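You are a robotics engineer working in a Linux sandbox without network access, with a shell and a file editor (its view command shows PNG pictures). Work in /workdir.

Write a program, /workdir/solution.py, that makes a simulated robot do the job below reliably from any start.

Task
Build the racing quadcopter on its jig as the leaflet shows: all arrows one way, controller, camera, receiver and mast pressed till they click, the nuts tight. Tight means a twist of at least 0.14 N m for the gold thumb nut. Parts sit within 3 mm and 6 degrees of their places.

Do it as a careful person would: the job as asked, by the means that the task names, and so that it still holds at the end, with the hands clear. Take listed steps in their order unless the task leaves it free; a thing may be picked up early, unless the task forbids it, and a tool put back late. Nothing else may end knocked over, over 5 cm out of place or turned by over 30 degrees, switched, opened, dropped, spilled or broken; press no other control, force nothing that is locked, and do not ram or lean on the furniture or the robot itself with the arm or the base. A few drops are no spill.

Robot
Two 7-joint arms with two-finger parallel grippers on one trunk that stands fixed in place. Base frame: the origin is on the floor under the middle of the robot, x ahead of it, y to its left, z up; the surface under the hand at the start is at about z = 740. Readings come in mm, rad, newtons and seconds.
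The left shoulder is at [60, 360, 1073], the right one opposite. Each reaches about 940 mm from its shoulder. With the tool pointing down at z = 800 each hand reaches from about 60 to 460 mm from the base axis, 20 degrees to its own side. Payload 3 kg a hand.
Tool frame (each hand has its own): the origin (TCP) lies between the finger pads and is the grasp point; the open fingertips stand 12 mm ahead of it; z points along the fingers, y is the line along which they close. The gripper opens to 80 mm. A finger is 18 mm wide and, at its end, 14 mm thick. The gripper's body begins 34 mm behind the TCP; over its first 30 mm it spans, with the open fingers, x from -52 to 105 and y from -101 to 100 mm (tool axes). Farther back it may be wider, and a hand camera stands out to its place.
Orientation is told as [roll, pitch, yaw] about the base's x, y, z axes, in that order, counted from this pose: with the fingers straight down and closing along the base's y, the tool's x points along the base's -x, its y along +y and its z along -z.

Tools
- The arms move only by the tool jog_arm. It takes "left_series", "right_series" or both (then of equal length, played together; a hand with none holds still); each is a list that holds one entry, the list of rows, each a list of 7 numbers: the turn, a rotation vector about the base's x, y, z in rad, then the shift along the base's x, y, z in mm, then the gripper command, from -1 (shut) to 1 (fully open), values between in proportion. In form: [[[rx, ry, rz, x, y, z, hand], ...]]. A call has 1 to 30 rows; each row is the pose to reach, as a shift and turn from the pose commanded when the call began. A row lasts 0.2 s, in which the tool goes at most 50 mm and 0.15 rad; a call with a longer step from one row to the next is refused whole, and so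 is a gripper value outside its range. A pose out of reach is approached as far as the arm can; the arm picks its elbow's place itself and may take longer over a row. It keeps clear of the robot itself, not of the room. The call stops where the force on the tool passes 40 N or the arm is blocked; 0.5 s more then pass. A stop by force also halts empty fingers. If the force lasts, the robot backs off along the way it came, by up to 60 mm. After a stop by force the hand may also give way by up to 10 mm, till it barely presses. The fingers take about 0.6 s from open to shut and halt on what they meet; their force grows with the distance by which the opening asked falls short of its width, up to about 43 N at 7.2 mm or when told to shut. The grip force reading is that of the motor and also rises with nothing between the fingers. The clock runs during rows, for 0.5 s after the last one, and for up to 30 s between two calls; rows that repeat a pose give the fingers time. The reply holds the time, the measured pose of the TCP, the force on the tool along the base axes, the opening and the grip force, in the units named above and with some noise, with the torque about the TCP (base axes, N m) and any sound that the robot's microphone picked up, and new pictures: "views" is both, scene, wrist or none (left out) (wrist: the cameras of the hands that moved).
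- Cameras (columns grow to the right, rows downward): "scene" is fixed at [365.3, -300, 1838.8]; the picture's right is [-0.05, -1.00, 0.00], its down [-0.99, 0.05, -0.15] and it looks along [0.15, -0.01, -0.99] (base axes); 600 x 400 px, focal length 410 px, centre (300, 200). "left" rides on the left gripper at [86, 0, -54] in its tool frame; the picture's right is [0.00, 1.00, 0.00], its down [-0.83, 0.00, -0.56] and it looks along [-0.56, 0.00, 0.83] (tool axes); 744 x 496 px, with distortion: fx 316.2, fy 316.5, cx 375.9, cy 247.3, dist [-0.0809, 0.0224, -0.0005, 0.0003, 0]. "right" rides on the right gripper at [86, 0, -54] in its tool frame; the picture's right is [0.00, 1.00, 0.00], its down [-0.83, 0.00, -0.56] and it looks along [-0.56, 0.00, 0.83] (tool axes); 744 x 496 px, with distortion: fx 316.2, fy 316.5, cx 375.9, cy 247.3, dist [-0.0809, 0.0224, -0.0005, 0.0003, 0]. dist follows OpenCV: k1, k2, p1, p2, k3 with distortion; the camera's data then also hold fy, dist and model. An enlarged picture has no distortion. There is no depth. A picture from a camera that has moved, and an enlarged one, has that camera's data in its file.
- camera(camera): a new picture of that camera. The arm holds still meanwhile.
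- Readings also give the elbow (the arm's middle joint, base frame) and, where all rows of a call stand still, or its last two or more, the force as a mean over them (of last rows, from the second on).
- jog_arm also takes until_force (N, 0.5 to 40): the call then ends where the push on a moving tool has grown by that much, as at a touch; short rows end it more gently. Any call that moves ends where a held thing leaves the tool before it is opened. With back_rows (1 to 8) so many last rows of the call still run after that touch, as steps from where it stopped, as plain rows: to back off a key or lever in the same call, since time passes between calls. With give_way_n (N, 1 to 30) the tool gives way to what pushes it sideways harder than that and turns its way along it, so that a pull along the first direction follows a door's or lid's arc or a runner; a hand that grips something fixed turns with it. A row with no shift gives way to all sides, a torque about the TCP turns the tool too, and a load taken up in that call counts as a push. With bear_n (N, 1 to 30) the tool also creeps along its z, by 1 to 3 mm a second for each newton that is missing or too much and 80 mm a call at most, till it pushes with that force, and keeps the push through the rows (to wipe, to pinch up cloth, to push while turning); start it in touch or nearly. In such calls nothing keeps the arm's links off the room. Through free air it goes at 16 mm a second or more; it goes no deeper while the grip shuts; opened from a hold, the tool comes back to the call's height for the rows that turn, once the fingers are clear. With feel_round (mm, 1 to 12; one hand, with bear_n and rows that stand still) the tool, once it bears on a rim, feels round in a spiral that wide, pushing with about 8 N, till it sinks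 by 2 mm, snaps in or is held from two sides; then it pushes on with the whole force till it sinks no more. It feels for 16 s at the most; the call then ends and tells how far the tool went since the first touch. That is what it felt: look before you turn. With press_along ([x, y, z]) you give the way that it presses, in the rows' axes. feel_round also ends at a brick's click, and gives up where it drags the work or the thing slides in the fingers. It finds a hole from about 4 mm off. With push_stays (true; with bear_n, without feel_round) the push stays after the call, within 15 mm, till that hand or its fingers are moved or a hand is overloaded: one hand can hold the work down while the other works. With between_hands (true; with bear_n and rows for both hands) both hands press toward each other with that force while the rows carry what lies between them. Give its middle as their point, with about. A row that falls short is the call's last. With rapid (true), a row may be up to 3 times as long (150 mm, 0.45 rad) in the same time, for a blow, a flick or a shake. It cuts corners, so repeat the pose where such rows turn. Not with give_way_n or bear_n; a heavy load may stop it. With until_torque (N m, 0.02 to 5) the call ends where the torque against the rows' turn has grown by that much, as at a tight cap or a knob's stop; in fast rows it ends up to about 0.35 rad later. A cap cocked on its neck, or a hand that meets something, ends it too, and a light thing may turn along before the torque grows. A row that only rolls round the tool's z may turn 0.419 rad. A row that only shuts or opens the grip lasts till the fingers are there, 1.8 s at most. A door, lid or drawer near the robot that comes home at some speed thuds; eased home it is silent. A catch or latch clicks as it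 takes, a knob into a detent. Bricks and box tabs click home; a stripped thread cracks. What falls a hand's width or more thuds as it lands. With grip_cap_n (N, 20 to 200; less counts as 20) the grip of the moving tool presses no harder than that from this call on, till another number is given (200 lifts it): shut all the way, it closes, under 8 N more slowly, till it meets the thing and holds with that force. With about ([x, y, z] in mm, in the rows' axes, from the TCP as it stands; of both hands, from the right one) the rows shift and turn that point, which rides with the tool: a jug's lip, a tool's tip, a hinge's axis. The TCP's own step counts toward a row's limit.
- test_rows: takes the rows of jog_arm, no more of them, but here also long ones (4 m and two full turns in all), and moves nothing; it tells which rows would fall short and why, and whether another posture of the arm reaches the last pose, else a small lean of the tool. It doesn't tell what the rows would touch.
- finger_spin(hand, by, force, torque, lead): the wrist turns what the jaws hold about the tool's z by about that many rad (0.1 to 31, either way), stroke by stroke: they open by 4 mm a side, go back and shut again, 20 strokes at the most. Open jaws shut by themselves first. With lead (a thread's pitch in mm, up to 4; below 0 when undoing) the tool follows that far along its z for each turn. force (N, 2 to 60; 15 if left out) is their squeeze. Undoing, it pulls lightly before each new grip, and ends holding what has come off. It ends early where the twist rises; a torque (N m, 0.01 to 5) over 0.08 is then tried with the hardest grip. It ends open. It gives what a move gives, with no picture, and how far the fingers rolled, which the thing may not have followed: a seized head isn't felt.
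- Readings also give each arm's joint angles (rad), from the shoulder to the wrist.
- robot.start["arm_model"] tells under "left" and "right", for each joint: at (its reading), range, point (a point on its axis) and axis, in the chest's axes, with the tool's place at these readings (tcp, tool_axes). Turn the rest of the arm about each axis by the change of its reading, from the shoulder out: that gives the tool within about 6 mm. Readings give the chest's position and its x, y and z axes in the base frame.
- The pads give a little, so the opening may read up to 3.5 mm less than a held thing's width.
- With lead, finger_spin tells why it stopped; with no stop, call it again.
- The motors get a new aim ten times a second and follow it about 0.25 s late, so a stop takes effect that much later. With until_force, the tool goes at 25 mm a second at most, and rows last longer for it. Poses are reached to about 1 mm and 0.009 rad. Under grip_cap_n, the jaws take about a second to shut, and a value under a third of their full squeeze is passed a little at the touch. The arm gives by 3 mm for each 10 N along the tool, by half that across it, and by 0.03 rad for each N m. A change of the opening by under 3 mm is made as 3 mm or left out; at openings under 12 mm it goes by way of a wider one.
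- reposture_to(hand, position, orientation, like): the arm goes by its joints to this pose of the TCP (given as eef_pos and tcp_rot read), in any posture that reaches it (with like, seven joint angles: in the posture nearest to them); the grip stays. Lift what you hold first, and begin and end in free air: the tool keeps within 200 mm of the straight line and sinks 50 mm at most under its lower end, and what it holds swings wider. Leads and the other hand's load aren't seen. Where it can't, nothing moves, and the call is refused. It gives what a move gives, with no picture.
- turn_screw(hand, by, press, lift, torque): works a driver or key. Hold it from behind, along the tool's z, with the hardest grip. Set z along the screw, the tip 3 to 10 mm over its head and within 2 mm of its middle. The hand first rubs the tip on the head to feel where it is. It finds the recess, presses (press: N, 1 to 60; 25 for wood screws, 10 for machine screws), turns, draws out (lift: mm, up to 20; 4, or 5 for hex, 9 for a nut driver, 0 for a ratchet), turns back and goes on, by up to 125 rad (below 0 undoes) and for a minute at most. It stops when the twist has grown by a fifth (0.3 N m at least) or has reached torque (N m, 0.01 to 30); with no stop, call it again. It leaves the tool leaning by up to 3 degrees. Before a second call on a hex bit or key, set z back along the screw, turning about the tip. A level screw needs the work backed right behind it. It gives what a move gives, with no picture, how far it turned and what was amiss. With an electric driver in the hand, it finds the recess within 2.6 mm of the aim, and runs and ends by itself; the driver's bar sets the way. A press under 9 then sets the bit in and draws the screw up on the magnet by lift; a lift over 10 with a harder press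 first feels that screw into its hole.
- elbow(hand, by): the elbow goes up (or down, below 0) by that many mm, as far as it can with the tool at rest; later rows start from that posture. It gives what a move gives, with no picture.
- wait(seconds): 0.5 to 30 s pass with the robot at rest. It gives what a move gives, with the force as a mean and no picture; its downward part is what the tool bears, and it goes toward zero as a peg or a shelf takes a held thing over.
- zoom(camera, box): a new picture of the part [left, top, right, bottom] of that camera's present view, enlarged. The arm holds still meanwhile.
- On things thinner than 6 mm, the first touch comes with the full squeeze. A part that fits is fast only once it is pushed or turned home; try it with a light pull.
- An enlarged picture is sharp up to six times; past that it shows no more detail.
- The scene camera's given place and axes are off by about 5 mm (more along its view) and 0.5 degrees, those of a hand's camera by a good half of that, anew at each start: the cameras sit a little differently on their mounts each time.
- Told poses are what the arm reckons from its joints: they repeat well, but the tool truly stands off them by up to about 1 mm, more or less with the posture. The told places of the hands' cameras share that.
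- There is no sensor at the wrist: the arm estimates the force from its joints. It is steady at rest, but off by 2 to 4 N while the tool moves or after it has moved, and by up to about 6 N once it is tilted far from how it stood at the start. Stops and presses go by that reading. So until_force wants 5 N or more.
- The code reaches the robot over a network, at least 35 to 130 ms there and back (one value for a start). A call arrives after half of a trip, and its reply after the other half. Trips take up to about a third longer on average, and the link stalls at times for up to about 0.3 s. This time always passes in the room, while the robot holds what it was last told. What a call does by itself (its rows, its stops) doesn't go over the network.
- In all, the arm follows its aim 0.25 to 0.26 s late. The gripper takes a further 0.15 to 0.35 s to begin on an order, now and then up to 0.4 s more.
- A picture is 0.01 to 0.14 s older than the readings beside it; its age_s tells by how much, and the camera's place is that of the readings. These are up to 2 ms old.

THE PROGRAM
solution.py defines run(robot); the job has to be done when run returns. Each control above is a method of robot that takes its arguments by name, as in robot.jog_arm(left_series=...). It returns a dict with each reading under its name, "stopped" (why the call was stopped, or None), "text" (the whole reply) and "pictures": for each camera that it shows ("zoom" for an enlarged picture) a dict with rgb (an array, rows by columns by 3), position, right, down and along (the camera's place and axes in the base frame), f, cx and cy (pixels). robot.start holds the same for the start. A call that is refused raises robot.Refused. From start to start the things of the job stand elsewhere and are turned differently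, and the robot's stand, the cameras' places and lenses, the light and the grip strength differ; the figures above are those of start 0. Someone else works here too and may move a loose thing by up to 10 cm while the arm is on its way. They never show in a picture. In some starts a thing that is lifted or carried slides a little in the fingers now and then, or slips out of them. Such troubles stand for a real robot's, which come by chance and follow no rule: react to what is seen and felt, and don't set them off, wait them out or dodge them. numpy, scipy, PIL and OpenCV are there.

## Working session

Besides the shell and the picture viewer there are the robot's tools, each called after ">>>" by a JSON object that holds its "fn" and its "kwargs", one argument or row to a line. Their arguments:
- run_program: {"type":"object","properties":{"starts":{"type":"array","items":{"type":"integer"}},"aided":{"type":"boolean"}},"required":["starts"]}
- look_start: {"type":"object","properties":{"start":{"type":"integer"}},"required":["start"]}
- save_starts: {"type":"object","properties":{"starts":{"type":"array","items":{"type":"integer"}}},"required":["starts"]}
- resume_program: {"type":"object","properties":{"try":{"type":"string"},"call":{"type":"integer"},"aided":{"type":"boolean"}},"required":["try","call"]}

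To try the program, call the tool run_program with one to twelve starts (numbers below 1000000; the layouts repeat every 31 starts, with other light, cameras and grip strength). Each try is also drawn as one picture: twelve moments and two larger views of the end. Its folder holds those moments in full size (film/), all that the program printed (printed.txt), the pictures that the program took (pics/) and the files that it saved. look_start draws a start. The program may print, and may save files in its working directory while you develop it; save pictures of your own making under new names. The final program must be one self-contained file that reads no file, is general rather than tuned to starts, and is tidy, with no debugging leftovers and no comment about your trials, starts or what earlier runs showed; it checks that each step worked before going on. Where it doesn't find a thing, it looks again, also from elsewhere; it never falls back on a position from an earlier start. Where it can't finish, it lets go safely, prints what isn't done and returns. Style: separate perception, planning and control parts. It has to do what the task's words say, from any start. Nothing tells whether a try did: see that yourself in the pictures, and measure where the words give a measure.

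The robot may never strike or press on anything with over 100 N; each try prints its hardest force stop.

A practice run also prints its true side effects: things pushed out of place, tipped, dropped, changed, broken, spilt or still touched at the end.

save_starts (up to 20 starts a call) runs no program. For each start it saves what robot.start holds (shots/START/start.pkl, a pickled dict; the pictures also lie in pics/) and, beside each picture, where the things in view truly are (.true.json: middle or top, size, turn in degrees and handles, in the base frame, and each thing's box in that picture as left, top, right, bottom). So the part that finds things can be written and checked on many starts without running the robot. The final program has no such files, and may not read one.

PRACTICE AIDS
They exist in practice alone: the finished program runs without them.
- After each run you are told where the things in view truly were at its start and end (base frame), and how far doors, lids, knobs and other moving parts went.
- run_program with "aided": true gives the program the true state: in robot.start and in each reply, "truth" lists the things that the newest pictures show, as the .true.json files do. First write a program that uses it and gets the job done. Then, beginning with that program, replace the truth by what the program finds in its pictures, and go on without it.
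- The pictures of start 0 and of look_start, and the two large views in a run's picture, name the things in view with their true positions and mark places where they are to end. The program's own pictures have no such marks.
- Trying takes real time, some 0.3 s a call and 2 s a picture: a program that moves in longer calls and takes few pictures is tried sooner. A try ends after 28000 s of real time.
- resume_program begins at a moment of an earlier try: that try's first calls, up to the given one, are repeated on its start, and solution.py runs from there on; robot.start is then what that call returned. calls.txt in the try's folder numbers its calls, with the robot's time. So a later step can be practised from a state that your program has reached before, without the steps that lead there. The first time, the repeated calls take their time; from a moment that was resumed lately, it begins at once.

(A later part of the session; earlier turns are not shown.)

>>> {"fn": "run_program", "kwargs": {
  "starts": [111,112,113,114,115,116,117,118,119,120,121,122],
  "aided": true
}}

```text
start 111: the program ran to its end; ended at 450 s after 353 calls; force stops 0; side effects: none; picture: runs/027_start111/film.png
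truly, at the start (base frame, mm): bottom plate middle [798.0, 144.0, 769.0], turned 117.0 degrees; orange motor arm middle [469.0, -285.0, 757.0], turned 111.0 degrees; orange motor arm middle [340.0, -446.0, 757.0], turned 37.0 degrees; white motor arm middle [454.0, -146.0, 757.0], turned -144.0 degrees; white motor arm middle [651.0, -415.0, 757.0], turned 89.0 degrees; grey deck plate middle [511.0, 21.0, 762.0], turned -88.0 degrees; blue power board middle [758.0, -354.0, 744.0], turned 46.0 degrees; purple standoff middle [609.0, 253.0, 755.0], turned -82.0 degrees; purple standoff middle [450.0, 97.0, 755.0], turned -105.0 degrees; purple standoff middle [659.0, -85.0, 761.0], turned -48.0 degrees; purple standoff middle [403.0, 144.0, 755.0], turned 41.0 degrees; top plate middle [650.0, 68.0, 761.0], turned -90.0 degrees; red flight controller middle [876.0, -461.0, 745.0], turned -139.0 degrees; yellow nose camera middle [583.0, -518.0, 749.0], turned 166.0 degrees; green tail receiver middle [729.0, -483.0, 748.0], turned 10.0 degrees; white compass mast middle [692.0, 232.0, 762.0], turned 96.0 degrees
truly, at the end (base frame, mm): bottom plate middle [650.0, -172.0, 784.0], turned -90.0 degrees; orange motor arm middle [704.0, -242.0, 778.0], turned -45.0 degrees; orange motor arm middle [596.0, -242.0, 778.0], turned -135.0 degrees; white motor arm middle [705.0, -97.0, 778.0], turned 45.0 degrees; white motor arm middle [651.0, -415.0, 757.0], turned 89.0 degrees; grey deck plate middle [511.0, 21.0, 761.0], turned -88.0 degrees; blue power board middle [758.0, -354.0, 744.0], turned 46.0 degrees; purple standoff middle [609.0, 253.0, 755.0], turned -82.0 degrees; purple standoff middle [450.0, 97.0, 755.0], turned -105.0 degrees; purple standoff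 middle [445.0, -70.0, 755.0], turned -49.0 degrees; purple standoff middle [403.0, 144.0, 755.0], turned 41.0 degrees; top plate middle [650.0, 68.0, 761.0], turned -90.0 degrees; red flight controller middle [876.0, -461.0, 745.0], turned -139.0 degrees; yellow nose camera middle [583.0, -518.0, 749.0], turned 166.0 degrees; green tail receiver middle [729.0, -483.0, 748.0], turned 10.0 degrees; white compass mast middle [692.0, 232.0, 762.0], turned 96.0 degrees
157 inject bottom plate [ 574. -115.  808.]
157 dropped bottom plate [ 574. -115.  808.]
216 inject orange arm [ 569. -195.  893.]
216 dropped orange arm [ 569. -195.  893.]
332 inject orange arm [ 594. -245.  832.]
332 dropped orange arm [ 594. -245.  832.]
398 inject white arm [ 559. -164.  895.]
398 dropped white arm [ 559. -164.  895.]

start 112: the program ran to its end; ended at 225 s after 176 calls; force stops 0; side effects: none; picture: runs/027_start112/film.png
truly, at the start (base frame, mm): bottom plate middle [765.0, 60.0, 781.0], turned 101.0 degrees; orange motor arm middle [645.0, -394.0, 757.0], turned -86.0 degrees; orange motor arm middle [468.0, -281.0, 757.0], turned 79.0 degrees; white motor arm middle [558.0, -401.0, 757.0], turned -92.0 degrees; white motor arm middle [718.0, -389.0, 757.0], turned -101.0 degrees; grey deck plate middle [505.0, -109.0, 755.0], turned 143.0 degrees; blue power board middle [660.0, -526.0, 744.0], turned 94.0 degrees; purple standoff middle [700.0, 240.0, 755.0], turned 137.0 degrees; purple standoff middle [445.0, 174.0, 755.0], turned -2.0 degrees; purple standoff middle [687.0, -22.0, 755.0], turned -85.0 degrees; purple standoff middle [798.0, -72.0, 755.0], turned 34.0 degrees; top plate middle [588.0, 61.0, 761.0], turned -65.0 degrees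; red flight controller middle [827.0, -530.0, 745.0], turned 52.0 degrees; yellow nose camera middle [852.0, -437.0, 749.0], turned 97.0 degrees; green tail receiver middle [576.0, -514.0, 748.0], turned 7.0 degrees; white compass mast middle [916.0, 181.0, 762.0], turned -112.0 degrees
truly, at the end (base frame, mm): bottom plate middle [650.0, -173.0, 784.0], turned -90.0 degrees; orange motor arm middle [680.0, -287.0, 761.0], turned -58.0 degrees; orange motor arm middle [468.0, -281.0, 757.0], turned 79.0 degrees; white motor arm middle [558.0, -401.0, 757.0], turned -92.0 degrees; white motor arm middle [718.0, -390.0, 757.0], turned -102.0 degrees; grey deck plate middle [425.0, -120.0, 751.0], turned 143.0 degrees; blue power board middle [660.0, -526.0, 744.0], turned 94.0 degrees; purple standoff middle [700.0, 240.0, 755.0], turned 137.0 degrees; purple standoff middle [445.0, 174.0, 755.0], turned -2.0 degrees; purple standoff middle [687.0, -22.0, 755.0], turned -85.0 degrees; purple standoff middle [798.0, -72.0, 755.0], turned 34.0 degrees; top plate middle [588.0, 61.0, 761.0], turned -65.0 degrees; red flight controller middle [827.0, -530.0, 745.0], turned 52.0 degrees; yellow nose camera middle [852.0, -437.0, 749.0], turned 97.0 degrees; green tail receiver middle [576.0, -514.0, 748.0], turned 7.0 degrees; white compass mast middle [479.0, 5.0, 762.0], turned -112.0 degrees
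150 inject bottom plate [ 573. -118.  808.]
150 dropped bottom plate [ 573. -118.  808.]
203 inject orange arm [ 701. -260.  867.]
203 dropped orange arm [ 701. -260.  867.]
Stopped: the orange arm cannot be reached. Not fitted: orange arm, orange arm, white arm, white arm, deck plate, power board, controller, receiver, camera, standoff, standoff, standoff, standoff, top plate, nut, nut, nut, nut, mast.

start 113: the program ran to its end; ended at 640 s after 511 calls; force stops 0; side effects: none; picture: runs/027_start113/film.png
truly, at the start (base frame, mm): bottom plate middle [860.0, -11.0, 766.0], turned 93.0 degrees; orange motor arm middle [454.0, -269.0, 757.0], turned 98.0 degrees; orange motor arm middle [358.0, -442.0, 757.0], turned 119.0 degrees; white motor arm middle [520.0, -542.0, 757.0], turned -78.0 degrees; white motor arm middle [764.0, -545.0, 757.0], turned 82.0 degrees; grey deck plate middle [514.0, -18.0, 763.0], turned 92.0 degrees; blue power board middle [816.0, -665.0, 744.0], turned 86.0 degrees; purple standoff middle [700.0, 36.0, 755.0], turned 55.0 degrees; purple standoff middle [685.0, -243.0, 761.0], turned -87.0 degrees; purple standoff middle [789.0, 101.0, 755.0], turned 107.0 degrees; top plate middle [680.0, -114.0, 761.0], turned -47.0 degrees; red flight controller middle [582.0, -671.0, 745.0], turned 80.0 degrees; yellow nose camera middle [701.0, -571.0, 749.0], turned 149.0 degrees; green tail receiver middle [446.0, -404.0, 748.0], turned -46.0 degrees; white compass mast middle [750.0, 23.0, 762.0], turned -99.0 degrees; gold thumb nut middle [875.0, -670.0, 746.0], turned 71.0 degrees
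truly, at the end (base frame, mm): bottom plate middle [650.0, -322.0, 784.0], turned -90.0 degrees; orange motor arm middle [704.0, -392.0, 778.0], turned -45.0 degrees; orange motor arm middle [596.0, -392.0, 778.0], turned -135.0 degrees; white motor arm middle [704.0, -247.0, 778.0], turned 45.0 degrees; white motor arm middle [596.0, -247.0, 778.0], turned 135.0 degrees; grey deck plate middle [651.0, -321.0, 777.0], turned -90.0 degrees; blue power board middle [707.0, -662.0, 744.0], turned 88.0 degrees; purple standoff middle [700.0, 36.0, 755.0], turned 55.0 degrees; purple standoff middle [347.0, -22.0, 755.0], turned 136.0 degrees; purple standoff middle [459.0, -145.0, 755.0], turned -86.0 degrees; purple standoff middle [789.0, 101.0, 755.0], turned 107.0 degrees; top plate middle [680.0, -114.0, 761.0], turned -47.0 degrees; red flight controller middle [582.0, -671.0, 745.0], turned 80.0 degrees; yellow nose camera middle [701.0, -571.0, 749.0], turned 149.0 degrees; green tail receiver middle [486.0, -495.0, 748.0], turned 81.0 degrees; white compass mast middle [750.0, 23.0, 762.0], turned -99.0 degrees
310 inject orange arm [ 558. -335.  870.]
310 dropped orange arm [ 558. -335.  870.]
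425 inject white arm [ 631. -430.  879.]
425 dropped white arm [ 631. -430.  879.]
489 inject white arm [ 581. -351.  851.]
489 dropped white arm [ 581. -351.  851.]
573 inject deck plate [ 591. -246.  936.]
573 dropped deck plate [ 591. -246.  936.]

start 114: the program ran to its end; ended at 345 s after 275 calls; force stops 0; side effects: none; picture: runs/027_start114/film.png
truly, at the start (base frame, mm): bottom plate middle [693.0, 16.0, 781.0], turned -89.0 degrees; orange motor arm middle [743.0, -479.0, 757.0], turned -10.0 degrees; orange motor arm middle [500.0, -216.0, 757.0], turned 114.0 degrees; white motor arm middle [731.0, -397.0, 757.0], turned -21.0 degrees; white motor arm middle [464.0, -382.0, 757.0], turned -30.0 degrees; grey deck plate middle [383.0, -36.0, 751.0], turned 19.0 degrees; blue power board middle [914.0, -546.0, 744.0], turned -62.0 degrees; purple standoff middle [784.0, -17.0, 755.0], turned 115.0 degrees; purple standoff middle [696.0, 128.0, 755.0], turned -66.0 degrees; purple standoff middle [641.0, -122.0, 761.0], turned 20.0 degrees; purple standoff middle [386.0, 46.0, 755.0], turned 102.0 degrees; top plate middle [716.0, -210.0, 752.0], turned 96.0 degrees; red flight controller middle [659.0, -568.0, 745.0], turned -74.0 degrees; yellow nose camera middle [564.0, -486.0, 749.0], turned 71.0 degrees; green tail receiver middle [487.0, -583.0, 748.0], turned -106.0 degrees; white compass mast middle [798.0, 148.0, 762.0], turned 150.0 degrees
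truly, at the end (base frame, mm): bottom plate middle [650.0, -223.0, 784.0], turned -90.0 degrees; orange motor arm middle [596.0, -292.0, 778.0], turned -135.0 degrees; orange motor arm middle [704.0, -292.0, 778.0], turned -45.0 degrees; white motor arm middle [704.0, -148.0, 778.0], turned 45.0 degrees; white motor arm middle [566.0, -167.0, 754.0], turned 155.0 degrees; grey deck plate middle [383.0, -36.0, 751.0], turned 19.0 degrees; blue power board middle [843.0, -525.0, 744.0], turned -48.0 degrees; purple standoff middle [784.0, -17.0, 755.0], turned 115.0 degrees; purple standoff middle [696.0, 128.0, 755.0], turned -66.0 degrees; purple standoff middle [619.0, -410.0, 755.0], turned 21.0 degrees; purple standoff middle [386.0, 46.0, 755.0], turned 102.0 degrees; top plate middle [410.0, 195.0, 746.0], turned 96.0 degrees; red flight controller middle [659.0, -568.0, 745.0], turned -74.0 degrees; yellow nose camera middle [564.0, -486.0, 749.0], turned 71.0 degrees; green tail receiver middle [487.0, -583.0, 748.0], turned -106.0 degrees; white compass mast middle [798.0, 148.0, 762.0], turned 150.0 degrees
326 inject white arm [ 578. -156.  845.]
326 dropped white arm [ 578. -156.  845.]
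Stopped: the white arm cannot be reached. Not fitted: white arm, deck plate, power board, controller, receiver, camera, standoff, standoff, standoff, standoff, top plate, nut, nut, nut, nut, mast.

start 115: the program ran to its end; ended at 500 s after 397 calls; force stops 0; side effects: none; picture: runs/027_start115/film.png
truly, at the start (base frame, mm): bottom plate middle [768.0, -43.0, 781.0], turned -94.0 degrees; orange motor arm middle [691.0, -517.0, 757.0], turned -83.0 degrees; orange motor arm middle [489.0, -187.0, 757.0], turned 59.0 degrees; white motor arm middle [635.0, -500.0, 757.0], turned -90.0 degrees; white motor arm middle [770.0, -501.0, 757.0], turned -103.0 degrees; grey deck plate middle [550.0, -25.0, 762.0], turned 34.0 degrees; blue power board middle [897.0, -565.0, 744.0], turned -120.0 degrees; purple standoff middle [656.0, -337.0, 761.0], turned -50.0 degrees; purple standoff middle [819.0, 63.0, 755.0], turned 5.0 degrees; purple standoff middle [688.0, 117.0, 761.0], turned 129.0 degrees; purple standoff middle [774.0, 71.0, 755.0], turned 52.0 degrees; top plate middle [673.0, -36.0, 761.0], turned -94.0 degrees; red flight controller middle [427.0, -623.0, 745.0], turned 110.0 degrees; yellow nose camera middle [483.0, -418.0, 749.0], turned -87.0 degrees; green tail receiver middle [877.0, -642.0, 748.0], turned -149.0 degrees; white compass mast middle [876.0, -9.0, 762.0], turned 5.0 degrees
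truly, at the end (base frame, mm): bottom plate middle [700.0, -272.0, 784.0], turned -90.0 degrees; orange motor arm middle [754.0, -342.0, 778.0], turned -45.0 degrees; orange motor arm middle [646.0, -342.0, 778.0], turned -135.0 degrees; white motor arm middle [646.0, -198.0, 778.0], turned 135.0 degrees; white motor arm middle [754.0, -197.0, 778.0], turned 46.0 degrees; grey deck plate middle [700.0, -272.0, 777.0], turned -90.0 degrees; blue power board middle [668.0, -377.0, 750.0], turned -100.0 degrees; purple standoff middle [526.0, -300.0, 755.0], turned -51.0 degrees; purple standoff middle [819.0, 63.0, 755.0], turned 5.0 degrees; purple standoff middle [688.0, 117.0, 761.0], turned 129.0 degrees; purple standoff middle [774.0, 71.0, 755.0], turned 52.0 degrees; top plate middle [695.0, -510.0, 746.0], turned -94.0 degrees; red flight controller middle [427.0, -623.0, 745.0], turned 110.0 degrees; yellow nose camera middle [483.0, -418.0, 749.0], turned -87.0 degrees; green tail receiver middle [828.0, -552.0, 748.0], turned -152.0 degrees; white compass mast middle [435.0, -120.0, 762.0], turned -25.0 degrees
375 inject deck plate [ 682. -217.  859.]
375 dropped deck plate [ 682. -217.  859.]
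486 inject power board [ 667. -380.  827.]
486 dropped power board [ 667. -380.  827.]
Stopped: the power board cannot be reached. Not fitted: power board, controller, receiver, camera, standoff, standoff, standoff, standoff, top plate, nut, nut, nut, nut, mast.

start 116: the program ran to its end; ended at 827 s after 520 calls; force stops 0; side effects: none; picture: runs/027_start116/film.png
truly, at the start (base frame, mm): bottom plate middle [740.0, -10.0, 781.0], turned -101.0 degrees; orange motor arm middle [637.0, -468.0, 757.0], turned -92.0 degrees; orange motor arm middle [472.0, -205.0, 757.0], turned 73.0 degrees; white motor arm middle [576.0, -439.0, 757.0], turned 93.0 degrees; white motor arm middle [747.0, -434.0, 757.0], turned 75.0 degrees; grey deck plate middle [432.0, 7.0, 751.0], turned -2.0 degrees; blue power board middle [713.0, -571.0, 744.0], turned -169.0 degrees; purple standoff middle [472.0, 92.0, 755.0], turned -118.0 degrees; purple standoff middle [888.0, 74.0, 755.0], turned 168.0 degrees; purple standoff middle [760.0, 192.0, 755.0], turned -102.0 degrees; purple standoff middle [750.0, 146.0, 755.0], turned 13.0 degrees; top plate middle [646.0, 7.0, 761.0], turned -101.0 degrees; red flight controller middle [490.0, -325.0, 745.0], turned 128.0 degrees; yellow nose camera middle [918.0, -471.0, 749.0], turned 30.0 degrees; green tail receiver middle [324.0, -475.0, 748.0], turned -96.0 degrees; white compass mast middle [834.0, 156.0, 762.0], turned 98.0 degrees
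truly, at the end (base frame, mm): bottom plate middle [650.0, -222.0, 784.0], turned -90.0 degrees; orange motor arm middle [704.0, -292.0, 778.0], turned -45.0 degrees; orange motor arm middle [596.0, -292.0, 778.0], turned -135.0 degrees; white motor arm middle [596.0, -148.0, 778.0], turned 135.0 degrees; white motor arm middle [704.0, -148.0, 778.0], turned 45.0 degrees; grey deck plate middle [650.0, -222.0, 777.0], turned -90.0 degrees; blue power board middle [650.0, -215.0, 774.0], turned -90.0 degrees; purple standoff middle [472.0, 92.0, 755.0], turned -118.0 degrees; purple standoff middle [475.0, -85.0, 755.0], turned -171.0 degrees; purple standoff middle [760.0, 192.0, 755.0], turned -102.0 degrees; purple standoff middle [750.0, 146.0, 755.0], turned 13.0 degrees; top plate middle [646.0, 7.0, 761.0], turned -101.0 degrees; red flight controller middle [650.0, -219.0, 785.0], turned -90.0 degrees; yellow nose camera middle [498.0, -409.0, 749.0], turned 30.0 degrees; green tail receiver middle [324.0, -475.0, 748.0], turned -96.0 degrees; white compass mast middle [834.0, 156.0, 762.0], turned 98.0 degrees
99 refused left [ 779.   87. 1022.] [ 510.  190. 1024.]
103 refused left [ 510.  191. 1024.] [471. -83. 782.]
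469 inject power board [ 645. -332.  850.]
469 dropped power board [ 645. -332.  850.]
556 inject controller [ 650. -220.  811.]
556 dropped controller [ 650. -220.  811.]
Stopped: the controller cannot be reached. Not fitted: controller, receiver, camera, standoff, standoff, standoff, standoff, top plate, nut, nut, nut, nut, mast.

start 117: the program ran to its end; ended at 639 s after 499 calls; force stops 0; side effects: none; picture: runs/027_start117/film.png
truly, at the start (base frame, mm): bottom plate middle [864.0, 155.0, 769.0], turned 180.0 degrees; orange motor arm middle [840.0, -187.0, 757.0], turned 97.0 degrees; orange motor arm middle [565.0, -529.0, 757.0], turned 161.0 degrees; white motor arm middle [415.0, -263.0, 757.0], turned 5.0 degrees; white motor arm middle [724.0, -421.0, 757.0], turned -81.0 degrees; grey deck plate middle [605.0, 68.0, 766.0], turned -90.0 degrees; blue power board middle [828.0, -404.0, 744.0], turned -19.0 degrees; purple standoff middle [510.0, 133.0, 755.0], turned -66.0 degrees; purple standoff middle [503.0, -116.0, 755.0], turned 13.0 degrees; purple standoff middle [685.0, 244.0, 755.0], turned 174.0 degrees; purple standoff middle [799.0, -18.0, 755.0], turned 122.0 degrees; top plate middle [707.0, 46.0, 761.0], turned -67.0 degrees; red flight controller middle [464.0, -391.0, 745.0], turned 82.0 degrees; yellow nose camera middle [929.0, -491.0, 749.0], turned 24.0 degrees; green tail receiver middle [788.0, -469.0, 748.0], turned 37.0 degrees; white compass mast middle [872.0, 78.0, 762.0], turned 70.0 degrees
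truly, at the end (base frame, mm): bottom plate middle [700.0, -172.0, 784.0], turned -90.0 degrees; orange motor arm middle [647.0, -241.0, 778.0], turned -135.0 degrees; orange motor arm middle [755.0, -241.0, 778.0], turned -45.0 degrees; white motor arm middle [647.0, -97.0, 778.0], turned 135.0 degrees; white motor arm middle [754.0, -97.0, 778.0], turned 45.0 degrees; grey deck plate middle [701.0, -172.0, 777.0], turned -90.0 degrees; blue power board middle [700.0, -165.0, 774.0], turned -90.0 degrees; purple standoff middle [510.0, 133.0, 755.0], turned -66.0 degrees; purple standoff middle [503.0, -116.0, 755.0], turned 13.0 degrees; purple standoff middle [685.0, 244.0, 755.0], turned 174.0 degrees; purple standoff middle [799.0, -18.0, 755.0], turned 122.0 degrees; top plate middle [707.0, 46.0, 761.0], turned -67.0 degrees; red flight controller middle [700.0, -170.0, 784.0], turned -90.0 degrees; yellow nose camera middle [651.0, -420.0, 749.0], turned 24.0 degrees; green tail receiver middle [742.0, -266.0, 754.0], turned 146.0 degrees; white compass mast middle [872.0, 78.0, 762.0], turned 70.0 degrees
458 inject controller [ 637. -273.  858.]
458 dropped controller [ 637. -273.  858.]
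501 not there controller [ 715. -370.  760.]
625 inject receiver [ 775. -274.  857.]
625 dropped receiver [ 775. -274.  857.]
Stopped: the receiver cannot be reached. Not fitted: receiver, camera, standoff, standoff, standoff, standoff, top plate, nut, nut, nut, nut, mast.

start 118: the program ran to its end; ended at 1064 s after 905 calls; force stops 1, the hardest at 44 N; side effects: none; picture: runs/027_start118/film.png
truly, at the start (base frame, mm): bottom plate middle [846.0, 239.0, 766.0], turned 82.0 degrees; orange motor arm middle [450.0, -192.0, 757.0], turned 148.0 degrees; orange motor arm middle [443.0, -330.0, 757.0], turned 14.0 degrees; white motor arm middle [734.0, -398.0, 757.0], turned -178.0 degrees; white motor arm middle [904.0, -450.0, 757.0], turned -142.0 degrees; grey deck plate middle [755.0, 95.0, 766.0], turned -89.0 degrees; blue power board middle [639.0, -319.0, 744.0], turned -139.0 degrees; purple standoff middle [482.0, 269.0, 755.0], turned 180.0 degrees; purple standoff middle [448.0, 161.0, 755.0], turned -108.0 degrees; purple standoff middle [622.0, -142.0, 761.0], turned -88.0 degrees; purple standoff middle [684.0, -162.0, 761.0], turned 58.0 degrees; top plate middle [563.0, 178.0, 761.0], turned -113.0 degrees; red flight controller middle [619.0, -403.0, 745.0], turned 111.0 degrees; yellow nose camera middle [549.0, -318.0, 749.0], turned -137.0 degrees; green tail receiver middle [560.0, -505.0, 748.0], turned -37.0 degrees; white compass mast middle [753.0, 252.0, 762.0], turned 91.0 degrees
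truly, at the end (base frame, mm): bottom plate middle [650.0, -122.0, 784.0], turned -90.0 degrees; orange motor arm middle [704.0, -191.0, 778.0], turned -44.0 degrees; orange motor arm middle [596.0, -192.0, 778.0], turned -135.0 degrees; white motor arm middle [597.0, -47.0, 778.0], turned 134.0 degrees; white motor arm middle [704.0, -48.0, 778.0], turned 44.0 degrees; grey deck plate middle [650.0, -122.0, 777.0], turned -91.0 degrees; blue power board middle [650.0, -115.0, 774.0], turned -90.0 degrees; purple standoff middle [474.0, -130.0, 755.0], turned -87.0 degrees; purple standoff middle [485.0, -9.0, 746.0], turned 37.0 degrees; top plate middle [563.0, 178.0, 761.0], turned -113.0 degrees; red flight controller middle [650.0, -120.0, 784.0], turned -91.0 degrees; yellow nose camera middle [606.0, -315.0, 752.0], turned -85.0 degrees; green tail receiver middle [650.0, -52.0, 777.0], turned -91.0 degrees; white compass mast middle [753.0, 252.0, 762.0], turned 91.0 degrees; gold thumb nut middle [637.0, -483.0, 746.0], turned -154.0 degrees; gold thumb nut middle [536.0, -404.0, 746.0], turned 153.0 degrees
171 dropped bottom plate [489.  22. 815.]
188 not there bottom plate [231. 206. 781.]
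582 inject receiver [ 655. -240.  828.]
582 dropped receiver [ 655. -240.  828.]
741 inject camera [ 633. -241.  811.]
741 dropped camera [ 633. -241.  811.]
800 no entry camera 1.1
815 no entry camera 0.5
831 no entry camera 0.7
849 felt camera [-4.22 -2.7   8.17] stopped in row 2 (right hand): it sank and bears again, or is held from two sides; the commanded pose is now the measured one
849 no entry camera 8.2
Stopped: the camera does not go onto its place. Not fitted: camera, standoff, standoff, standoff, standoff, top plate, nut, nut, nut, nut, mast.

start 119: the program ran to its end; ended at 997 s after 823 calls; force stops 0; side effects: none; picture: runs/027_start119/film.png
truly, at the start (base frame, mm): bottom plate middle [848.0, 252.0, 766.0], turned -98.0 degrees; orange motor arm middle [626.0, -339.0, 757.0], turned -101.0 degrees; orange motor arm middle [404.0, -291.0, 757.0], turned -24.0 degrees; white motor arm middle [450.0, -152.0, 757.0], turned 152.0 degrees; white motor arm middle [783.0, -194.0, 757.0], turned 95.0 degrees; grey deck plate middle [514.0, 16.0, 759.0], turned -139.0 degrees; blue power board middle [823.0, -427.0, 744.0], turned -156.0 degrees; purple standoff middle [375.0, 198.0, 755.0], turned -28.0 degrees; purple standoff middle [759.0, 245.0, 755.0], turned -56.0 degrees; purple standoff middle [518.0, 223.0, 761.0], turned -161.0 degrees; purple standoff middle [764.0, 16.0, 755.0], turned -119.0 degrees; top plate middle [659.0, 113.0, 761.0], turned -92.0 degrees; red flight controller middle [476.0, -401.0, 745.0], turned 123.0 degrees; yellow nose camera middle [671.0, -501.0, 749.0], turned 46.0 degrees; green tail receiver middle [723.0, -303.0, 748.0], turned 29.0 degrees; white compass mast middle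 [685.0, 281.0, 762.0], turned 34.0 degrees
truly, at the end (base frame, mm): bottom plate middle [650.0, -122.0, 784.0], turned -90.0 degrees; orange motor arm middle [704.0, -191.0, 778.0], turned -45.0 degrees; orange motor arm middle [597.0, -192.0, 778.0], turned -134.0 degrees; white motor arm middle [704.0, -47.0, 778.0], turned 45.0 degrees; white motor arm middle [596.0, -47.0, 778.0], turned 135.0 degrees; grey deck plate middle [650.0, -122.0, 777.0], turned -90.0 degrees; blue power board middle [651.0, -115.0, 774.0], turned -90.0 degrees; purple standoff middle [628.0, -79.0, 784.0], turned -104.0 degrees; purple standoff middle [672.0, -80.0, 784.0], turned -35.0 degrees; purple standoff middle [628.0, -160.0, 784.0], turned 139.0 degrees; top plate middle [650.0, -121.0, 805.0], turned -90.0 degrees; red flight controller middle [651.0, -119.0, 784.0], turned -90.0 degrees; yellow nose camera middle [650.0, -185.0, 781.0], turned -90.0 degrees; green tail receiver middle [650.0, -52.0, 777.0], turned -90.0 degrees; white compass mast middle [685.0, 281.0, 762.0], turned 34.0 degrees; gold thumb nut middle [795.0, -350.0, 746.0], turned -104.0 degrees
137 not there orange arm [ 404. -291.  757.]
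572 inject standoff [684. -25. 988.]
572 dropped standoff [684. -25. 988.]
648 not there standoff [514. 233. 755.]
680 inject standoff [664. -48. 861.]
680 dropped standoff [664. -48. 861.]
823 inject standoff [ 580. -148.  852.]
823 dropped standoff [ 580. -148.  852.]
878 inject standoff [628. -80. 851.]
878 dropped standoff [628. -80. 851.]
933 inject top plate [665. -70. 861.]
933 dropped top plate [665. -70. 861.]

start 120: the program ran to its end; ended at 781 s after 639 calls; force stops 2, the hardest at 40 N; side effects: none; picture: runs/027_start120/film.png
truly, at the start (base frame, mm): bottom plate middle [624.0, 40.0, 779.0], turned -171.0 degrees; orange motor arm middle [426.0, -328.0, 757.0], turned -41.0 degrees; orange motor arm middle [448.0, -440.0, 757.0], turned 13.0 degrees; white motor arm middle [603.0, -442.0, 757.0], turned -174.0 degrees; white motor arm middle [737.0, -433.0, 757.0], turned -110.0 degrees; grey deck plate middle [488.0, -147.0, 755.0], turned 26.0 degrees; blue power board middle [868.0, -535.0, 744.0], turned 33.0 degrees; purple standoff middle [788.0, 201.0, 755.0], turned 3.0 degrees; purple standoff middle [499.0, -43.0, 755.0], turned 145.0 degrees; purple standoff middle [642.0, 234.0, 755.0], turned -163.0 degrees; purple standoff middle [839.0, 193.0, 755.0], turned 112.0 degrees; top plate middle [471.0, 79.0, 746.0], turned 93.0 degrees; red flight controller middle [579.0, -346.0, 745.0], turned 169.0 degrees; yellow nose camera middle [466.0, -543.0, 749.0], turned -122.0 degrees; green tail receiver middle [587.0, -502.0, 748.0], turned 123.0 degrees; white compass mast middle [856.0, 81.0, 762.0], turned -79.0 degrees
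truly, at the end (base frame, mm): bottom plate middle [650.0, -172.0, 784.0], turned -90.0 degrees; orange motor arm middle [705.0, -241.0, 778.0], turned -45.0 degrees; orange motor arm middle [597.0, -242.0, 778.0], turned -135.0 degrees; white motor arm middle [596.0, -98.0, 778.0], turned 135.0 degrees; grey deck plate middle [650.0, -172.0, 777.0], turned -90.0 degrees; purple standoff middle [629.0, -210.0, 784.0], turned -71.0 degrees; purple standoff middle [673.0, -210.0, 784.0], turned 139.0 degrees; purple standoff middle [556.0, -84.0, 761.0], turned 152.0 degrees; purple standoff middle [672.0, -130.0, 784.0], turned 155.0 degrees; top plate middle [471.0, 79.0, 746.0], turned 93.0 degrees; yellow nose camera middle [650.0, -235.0, 781.0], turned -90.0 degrees; green tail receiver middle [650.0, -102.0, 777.0], turned -90.0 degrees; white compass mast middle [856.0, 81.0, 762.0], turned -79.0 degrees; gold thumb nut middle [697.0, -355.0, 746.0], turned 173.0 degrees; gold thumb nut middle [476.0, -229.0, 746.0], turned 84.0 degrees; gold thumb nut middle [805.0, -429.0, 746.0], turned 74.0 degrees
762 inject standoff [555. -84. 845.]
762 dropped standoff [555. -84. 845.]
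Stopped: the standoff cannot be reached. Not fitted: standoff, top plate, nut, nut, nut, nut, mast.

start 121: the program ran to its end; ended at 1282 s after 1046 calls; force stops 0; side effects: none; picture: runs/027_start121/film.png
truly, at the start (base frame, mm): bottom plate middle [745.0, 117.0, 781.0], turned -90.0 degrees; orange motor arm middle [645.0, -350.0, 757.0], turned -90.0 degrees; orange motor arm middle [474.0, -167.0, 757.0], turned -32.0 degrees; white motor arm middle [589.0, -374.0, 757.0], turned -94.0 degrees; white motor arm middle [733.0, -346.0, 757.0], turned -90.0 degrees; grey deck plate middle [504.0, 238.0, 761.0], turned -144.0 degrees; blue power board middle [845.0, -474.0, 744.0], turned 167.0 degrees; purple standoff middle [469.0, -98.0, 755.0], turned 5.0 degrees; purple standoff middle [404.0, 57.0, 755.0], turned -35.0 degrees; purple standoff middle [716.0, -103.0, 761.0], turned -101.0 degrees; purple standoff middle [778.0, -83.0, 755.0], turned -100.0 degrees; top plate middle [650.0, 118.0, 761.0], turned -90.0 degrees; red flight controller middle [396.0, -275.0, 745.0], turned -24.0 degrees; yellow nose camera middle [392.0, -476.0, 749.0], turned -161.0 degrees; green tail receiver middle [486.0, -398.0, 748.0], turned -145.0 degrees; white compass mast middle [847.0, 220.0, 762.0], turned -177.0 degrees
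truly, at the end (base frame, mm): bottom plate middle [650.0, -122.0, 784.0], turned -90.0 degrees; orange motor arm middle [704.0, -192.0, 778.0], turned -45.0 degrees; orange motor arm middle [596.0, -192.0, 778.0], turned -135.0 degrees; white motor arm middle [596.0, -48.0, 778.0], turned 135.0 degrees; white motor arm middle [704.0, -48.0, 778.0], turned 45.0 degrees; grey deck plate middle [650.0, -122.0, 777.0], turned -90.0 degrees; blue power board middle [651.0, -115.0, 774.0], turned -90.0 degrees; purple standoff middle [628.0, -160.0, 784.0], turned 36.0 degrees; purple standoff middle [629.0, -80.0, 784.0], turned -95.0 degrees; purple standoff middle [672.0, -80.0, 784.0], turned 174.0 degrees; purple standoff middle [672.0, -160.0, 784.0], turned -28.0 degrees; top plate middle [650.0, -122.0, 805.0], turned -90.0 degrees; red flight controller middle [651.0, -120.0, 784.0], turned -90.0 degrees; green tail receiver middle [650.0, -52.0, 777.0], turned -90.0 degrees; white compass mast middle [847.0, 220.0, 762.0], turned -177.0 degrees; gold thumb nut middle [672.0, -160.0, 813.0], turned 40.0 degrees
254 dropped bottom plate [385. -43. 765.]
277 dropped bottom plate [386. -43. 786.]
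351 not there orange arm [ 450. -186.  757.]
378 dropped orange arm [ 541. -177.  826.]
949 inject top plate [666. -53. 857.]
949 dropped top plate [666. -53. 857.]
1010 inject nut [ 571. -175.  889.]
1010 dropped nut [ 571. -175.  889.]
1092 inject nut [ 635. -170.  877.]
1092 dropped nut [ 635. -170.  877.]
1165 inject nut [ 653. -229.  840.]
1165 dropped nut [ 653. -229.  840.]
1264 inject nut [613. -68. 834.]
1264 dropped nut [613. -68. 834.]
Stopped: the nut cannot be reached. Not fitted: nut, mast.

start 122: the program ran to its end; ended at 986 s after 798 calls; force stops 0; side effects: none; picture: runs/027_start122/film.png
truly, at the start (base frame, mm): bottom plate middle [688.0, 160.0, 776.0], turned 164.0 degrees; orange motor arm middle [429.0, -143.0, 757.0], turned 17.0 degrees; orange motor arm middle [405.0, -241.0, 757.0], turned 24.0 degrees; white motor arm middle [630.0, -386.0, 757.0], turned -91.0 degrees; white motor arm middle [750.0, -340.0, 757.0], turned -91.0 degrees; grey deck plate middle [462.0, 29.0, 751.0], turned -57.0 degrees; blue power board middle [713.0, -475.0, 744.0], turned -16.0 degrees; purple standoff middle [888.0, 138.0, 755.0], turned 174.0 degrees; purple standoff middle [462.0, -82.0, 755.0], turned -58.0 degrees; purple standoff middle [847.0, 133.0, 755.0], turned -29.0 degrees; purple standoff middle [690.0, -88.0, 761.0], turned -144.0 degrees; top plate middle [343.0, 239.0, 749.0], turned 5.0 degrees; red flight controller middle [504.0, -339.0, 745.0], turned 146.0 degrees; yellow nose camera middle [543.0, -276.0, 749.0], turned 26.0 degrees; green tail receiver middle [649.0, -281.0, 748.0], turned -144.0 degrees; white compass mast middle [692.0, 242.0, 762.0], turned -104.0 degrees
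truly, at the end (base frame, mm): bottom plate middle [650.0, -122.0, 784.0], turned -90.0 degrees; orange motor arm middle [596.0, -192.0, 778.0], turned -135.0 degrees; orange motor arm middle [704.0, -191.0, 778.0], turned -44.0 degrees; white motor arm middle [596.0, -47.0, 778.0], turned 135.0 degrees; white motor arm middle [704.0, -48.0, 778.0], turned 45.0 degrees; grey deck plate middle [650.0, -122.0, 777.0], turned -90.0 degrees; blue power board middle [650.0, -115.0, 774.0], turned -90.0 degrees; purple standoff middle [628.0, -79.0, 784.0], turned 106.0 degrees; purple standoff middle [628.0, -160.0, 784.0], turned -99.0 degrees; top plate middle [650.0, -122.0, 805.0], turned -90.0 degrees; red flight controller middle [650.0, -120.0, 784.0], turned -90.0 degrees; green tail receiver middle [650.0, -52.0, 777.0], turned -90.0 degrees; white compass mast middle [692.0, 242.0, 762.0], turned -104.0 degrees; gold thumb nut middle [672.0, -159.0, 813.0], turned -123.0 degrees; gold thumb nut middle [628.0, -159.0, 813.0], turned 178.0 degrees; gold thumb nut middle [685.0, -105.0, 756.0], turned 90.0 degrees
270 not there orange arm [ 429. -143.  757.]
831 dropped top plate [341. 240. 786.]
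969 inject nut [ 681. -102.  936.]
969 dropped nut [ 681. -102.  936.]
Stopped: the nut cannot be reached. Not fitted: nut, nut, mast.
```

```bash
cd /workdir; ls; wc -l src/*.py; cat solution.py; cat dev.py
```

```text
__pycache__
bak
dev.py
devlog.py
pics
runs
shots
solution.py
src
start0
tmp
worlds
xlib.py
   279 src/a_geometry.py
   192 src/b_models.py
   148 src/c_world.py
   239 src/d_vision.py
   421 src/e_detect.py
   187 src/f_sense.py
    83 src/g_arm.py
   137 src/h_route.py
   203 src/i_grasp.py
   171 src/j_tactics.py
   134 src/k_hand.py
   226 src/l_rig.py
   314 src/m_job.py
  2734 total
exec(open('/workdir/dev.py').read())
SPINS=0
import os
n=int(os.getcwd().split('start')[-1])
a,b={111:(0,3),112:(0,3),113:(2,5),114:(4,7),115:(5,8),116:(6,9),117:(7,10),118:(8,11),119:(10,14),120:(13,16),121:(14,19),122:(17,19)}[n]
inject(a,b); LIMIT=b+1
import glob,pickle,time,sys
sys.path.insert(0,'/workdir')
for f_ in sorted(glob.glob('/workdir/src/[a-y]_*.py')): exec(compile(open(f_).read(),f_,'exec'))
np.set_printoptions(suppress=True,precision=2,linewidth=170)
import devlog; log=devlog.Log(); LIMIT=99; SPINS=6; OFFSET=(0,0)
cv2.setNumThreads(1)
def inject(first,last,p=1.0,near=130):
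    """drop each of the parts for seats first..last once, near the build"""
    import os
    rng=np.random.default_rng(int(os.getcwd().split('start')[-1])+int(os.getcwd().split('runs/')[-1][:3])); done=set(); plain=Hand.reposture
    def reposture(h,pose,joints):
        w=log.world; k=20-len(w.open_seats())
        if h.load and first<=k<=last and k not in done and h.load.thing.kind==SEATS[k].kind and norm((pose[:3,3]-w.jig.middle)[:2])<near:
            way=np.linspace(h.joints,joints,30); P=h.arm.forward(way)[0]; ok=np.flatnonzero(norm((P[:,:3,3]-w.jig.middle)[:,:2])<near)
            done.add(k)
            if len(ok) and rng.random()<p:
                i=rng.choice(ok); plain(h,P[i],way[i]); load,h.load=h.load,None; h.grip(min(80,load.pinch.width+14)); h.hold_still(3); log.say('inject',load.thing.kind,h.pose[:3,3].round()); raise Dropped
        return plain(h,pose,joints)
    Hand.reposture=reposture
_Job=Job
class Proxy:
    def __init__(s,r): s.r=r
    def __getattr__(s,k):
        a=getattr(s.r,k)
        if k not in('camera','zoom'): return a
        def f(**kw):
            x=a(**kw); log.seen=x.get('truth'); return x
        return f
Job=lambda robot:_Job(Proxy(robot))
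```

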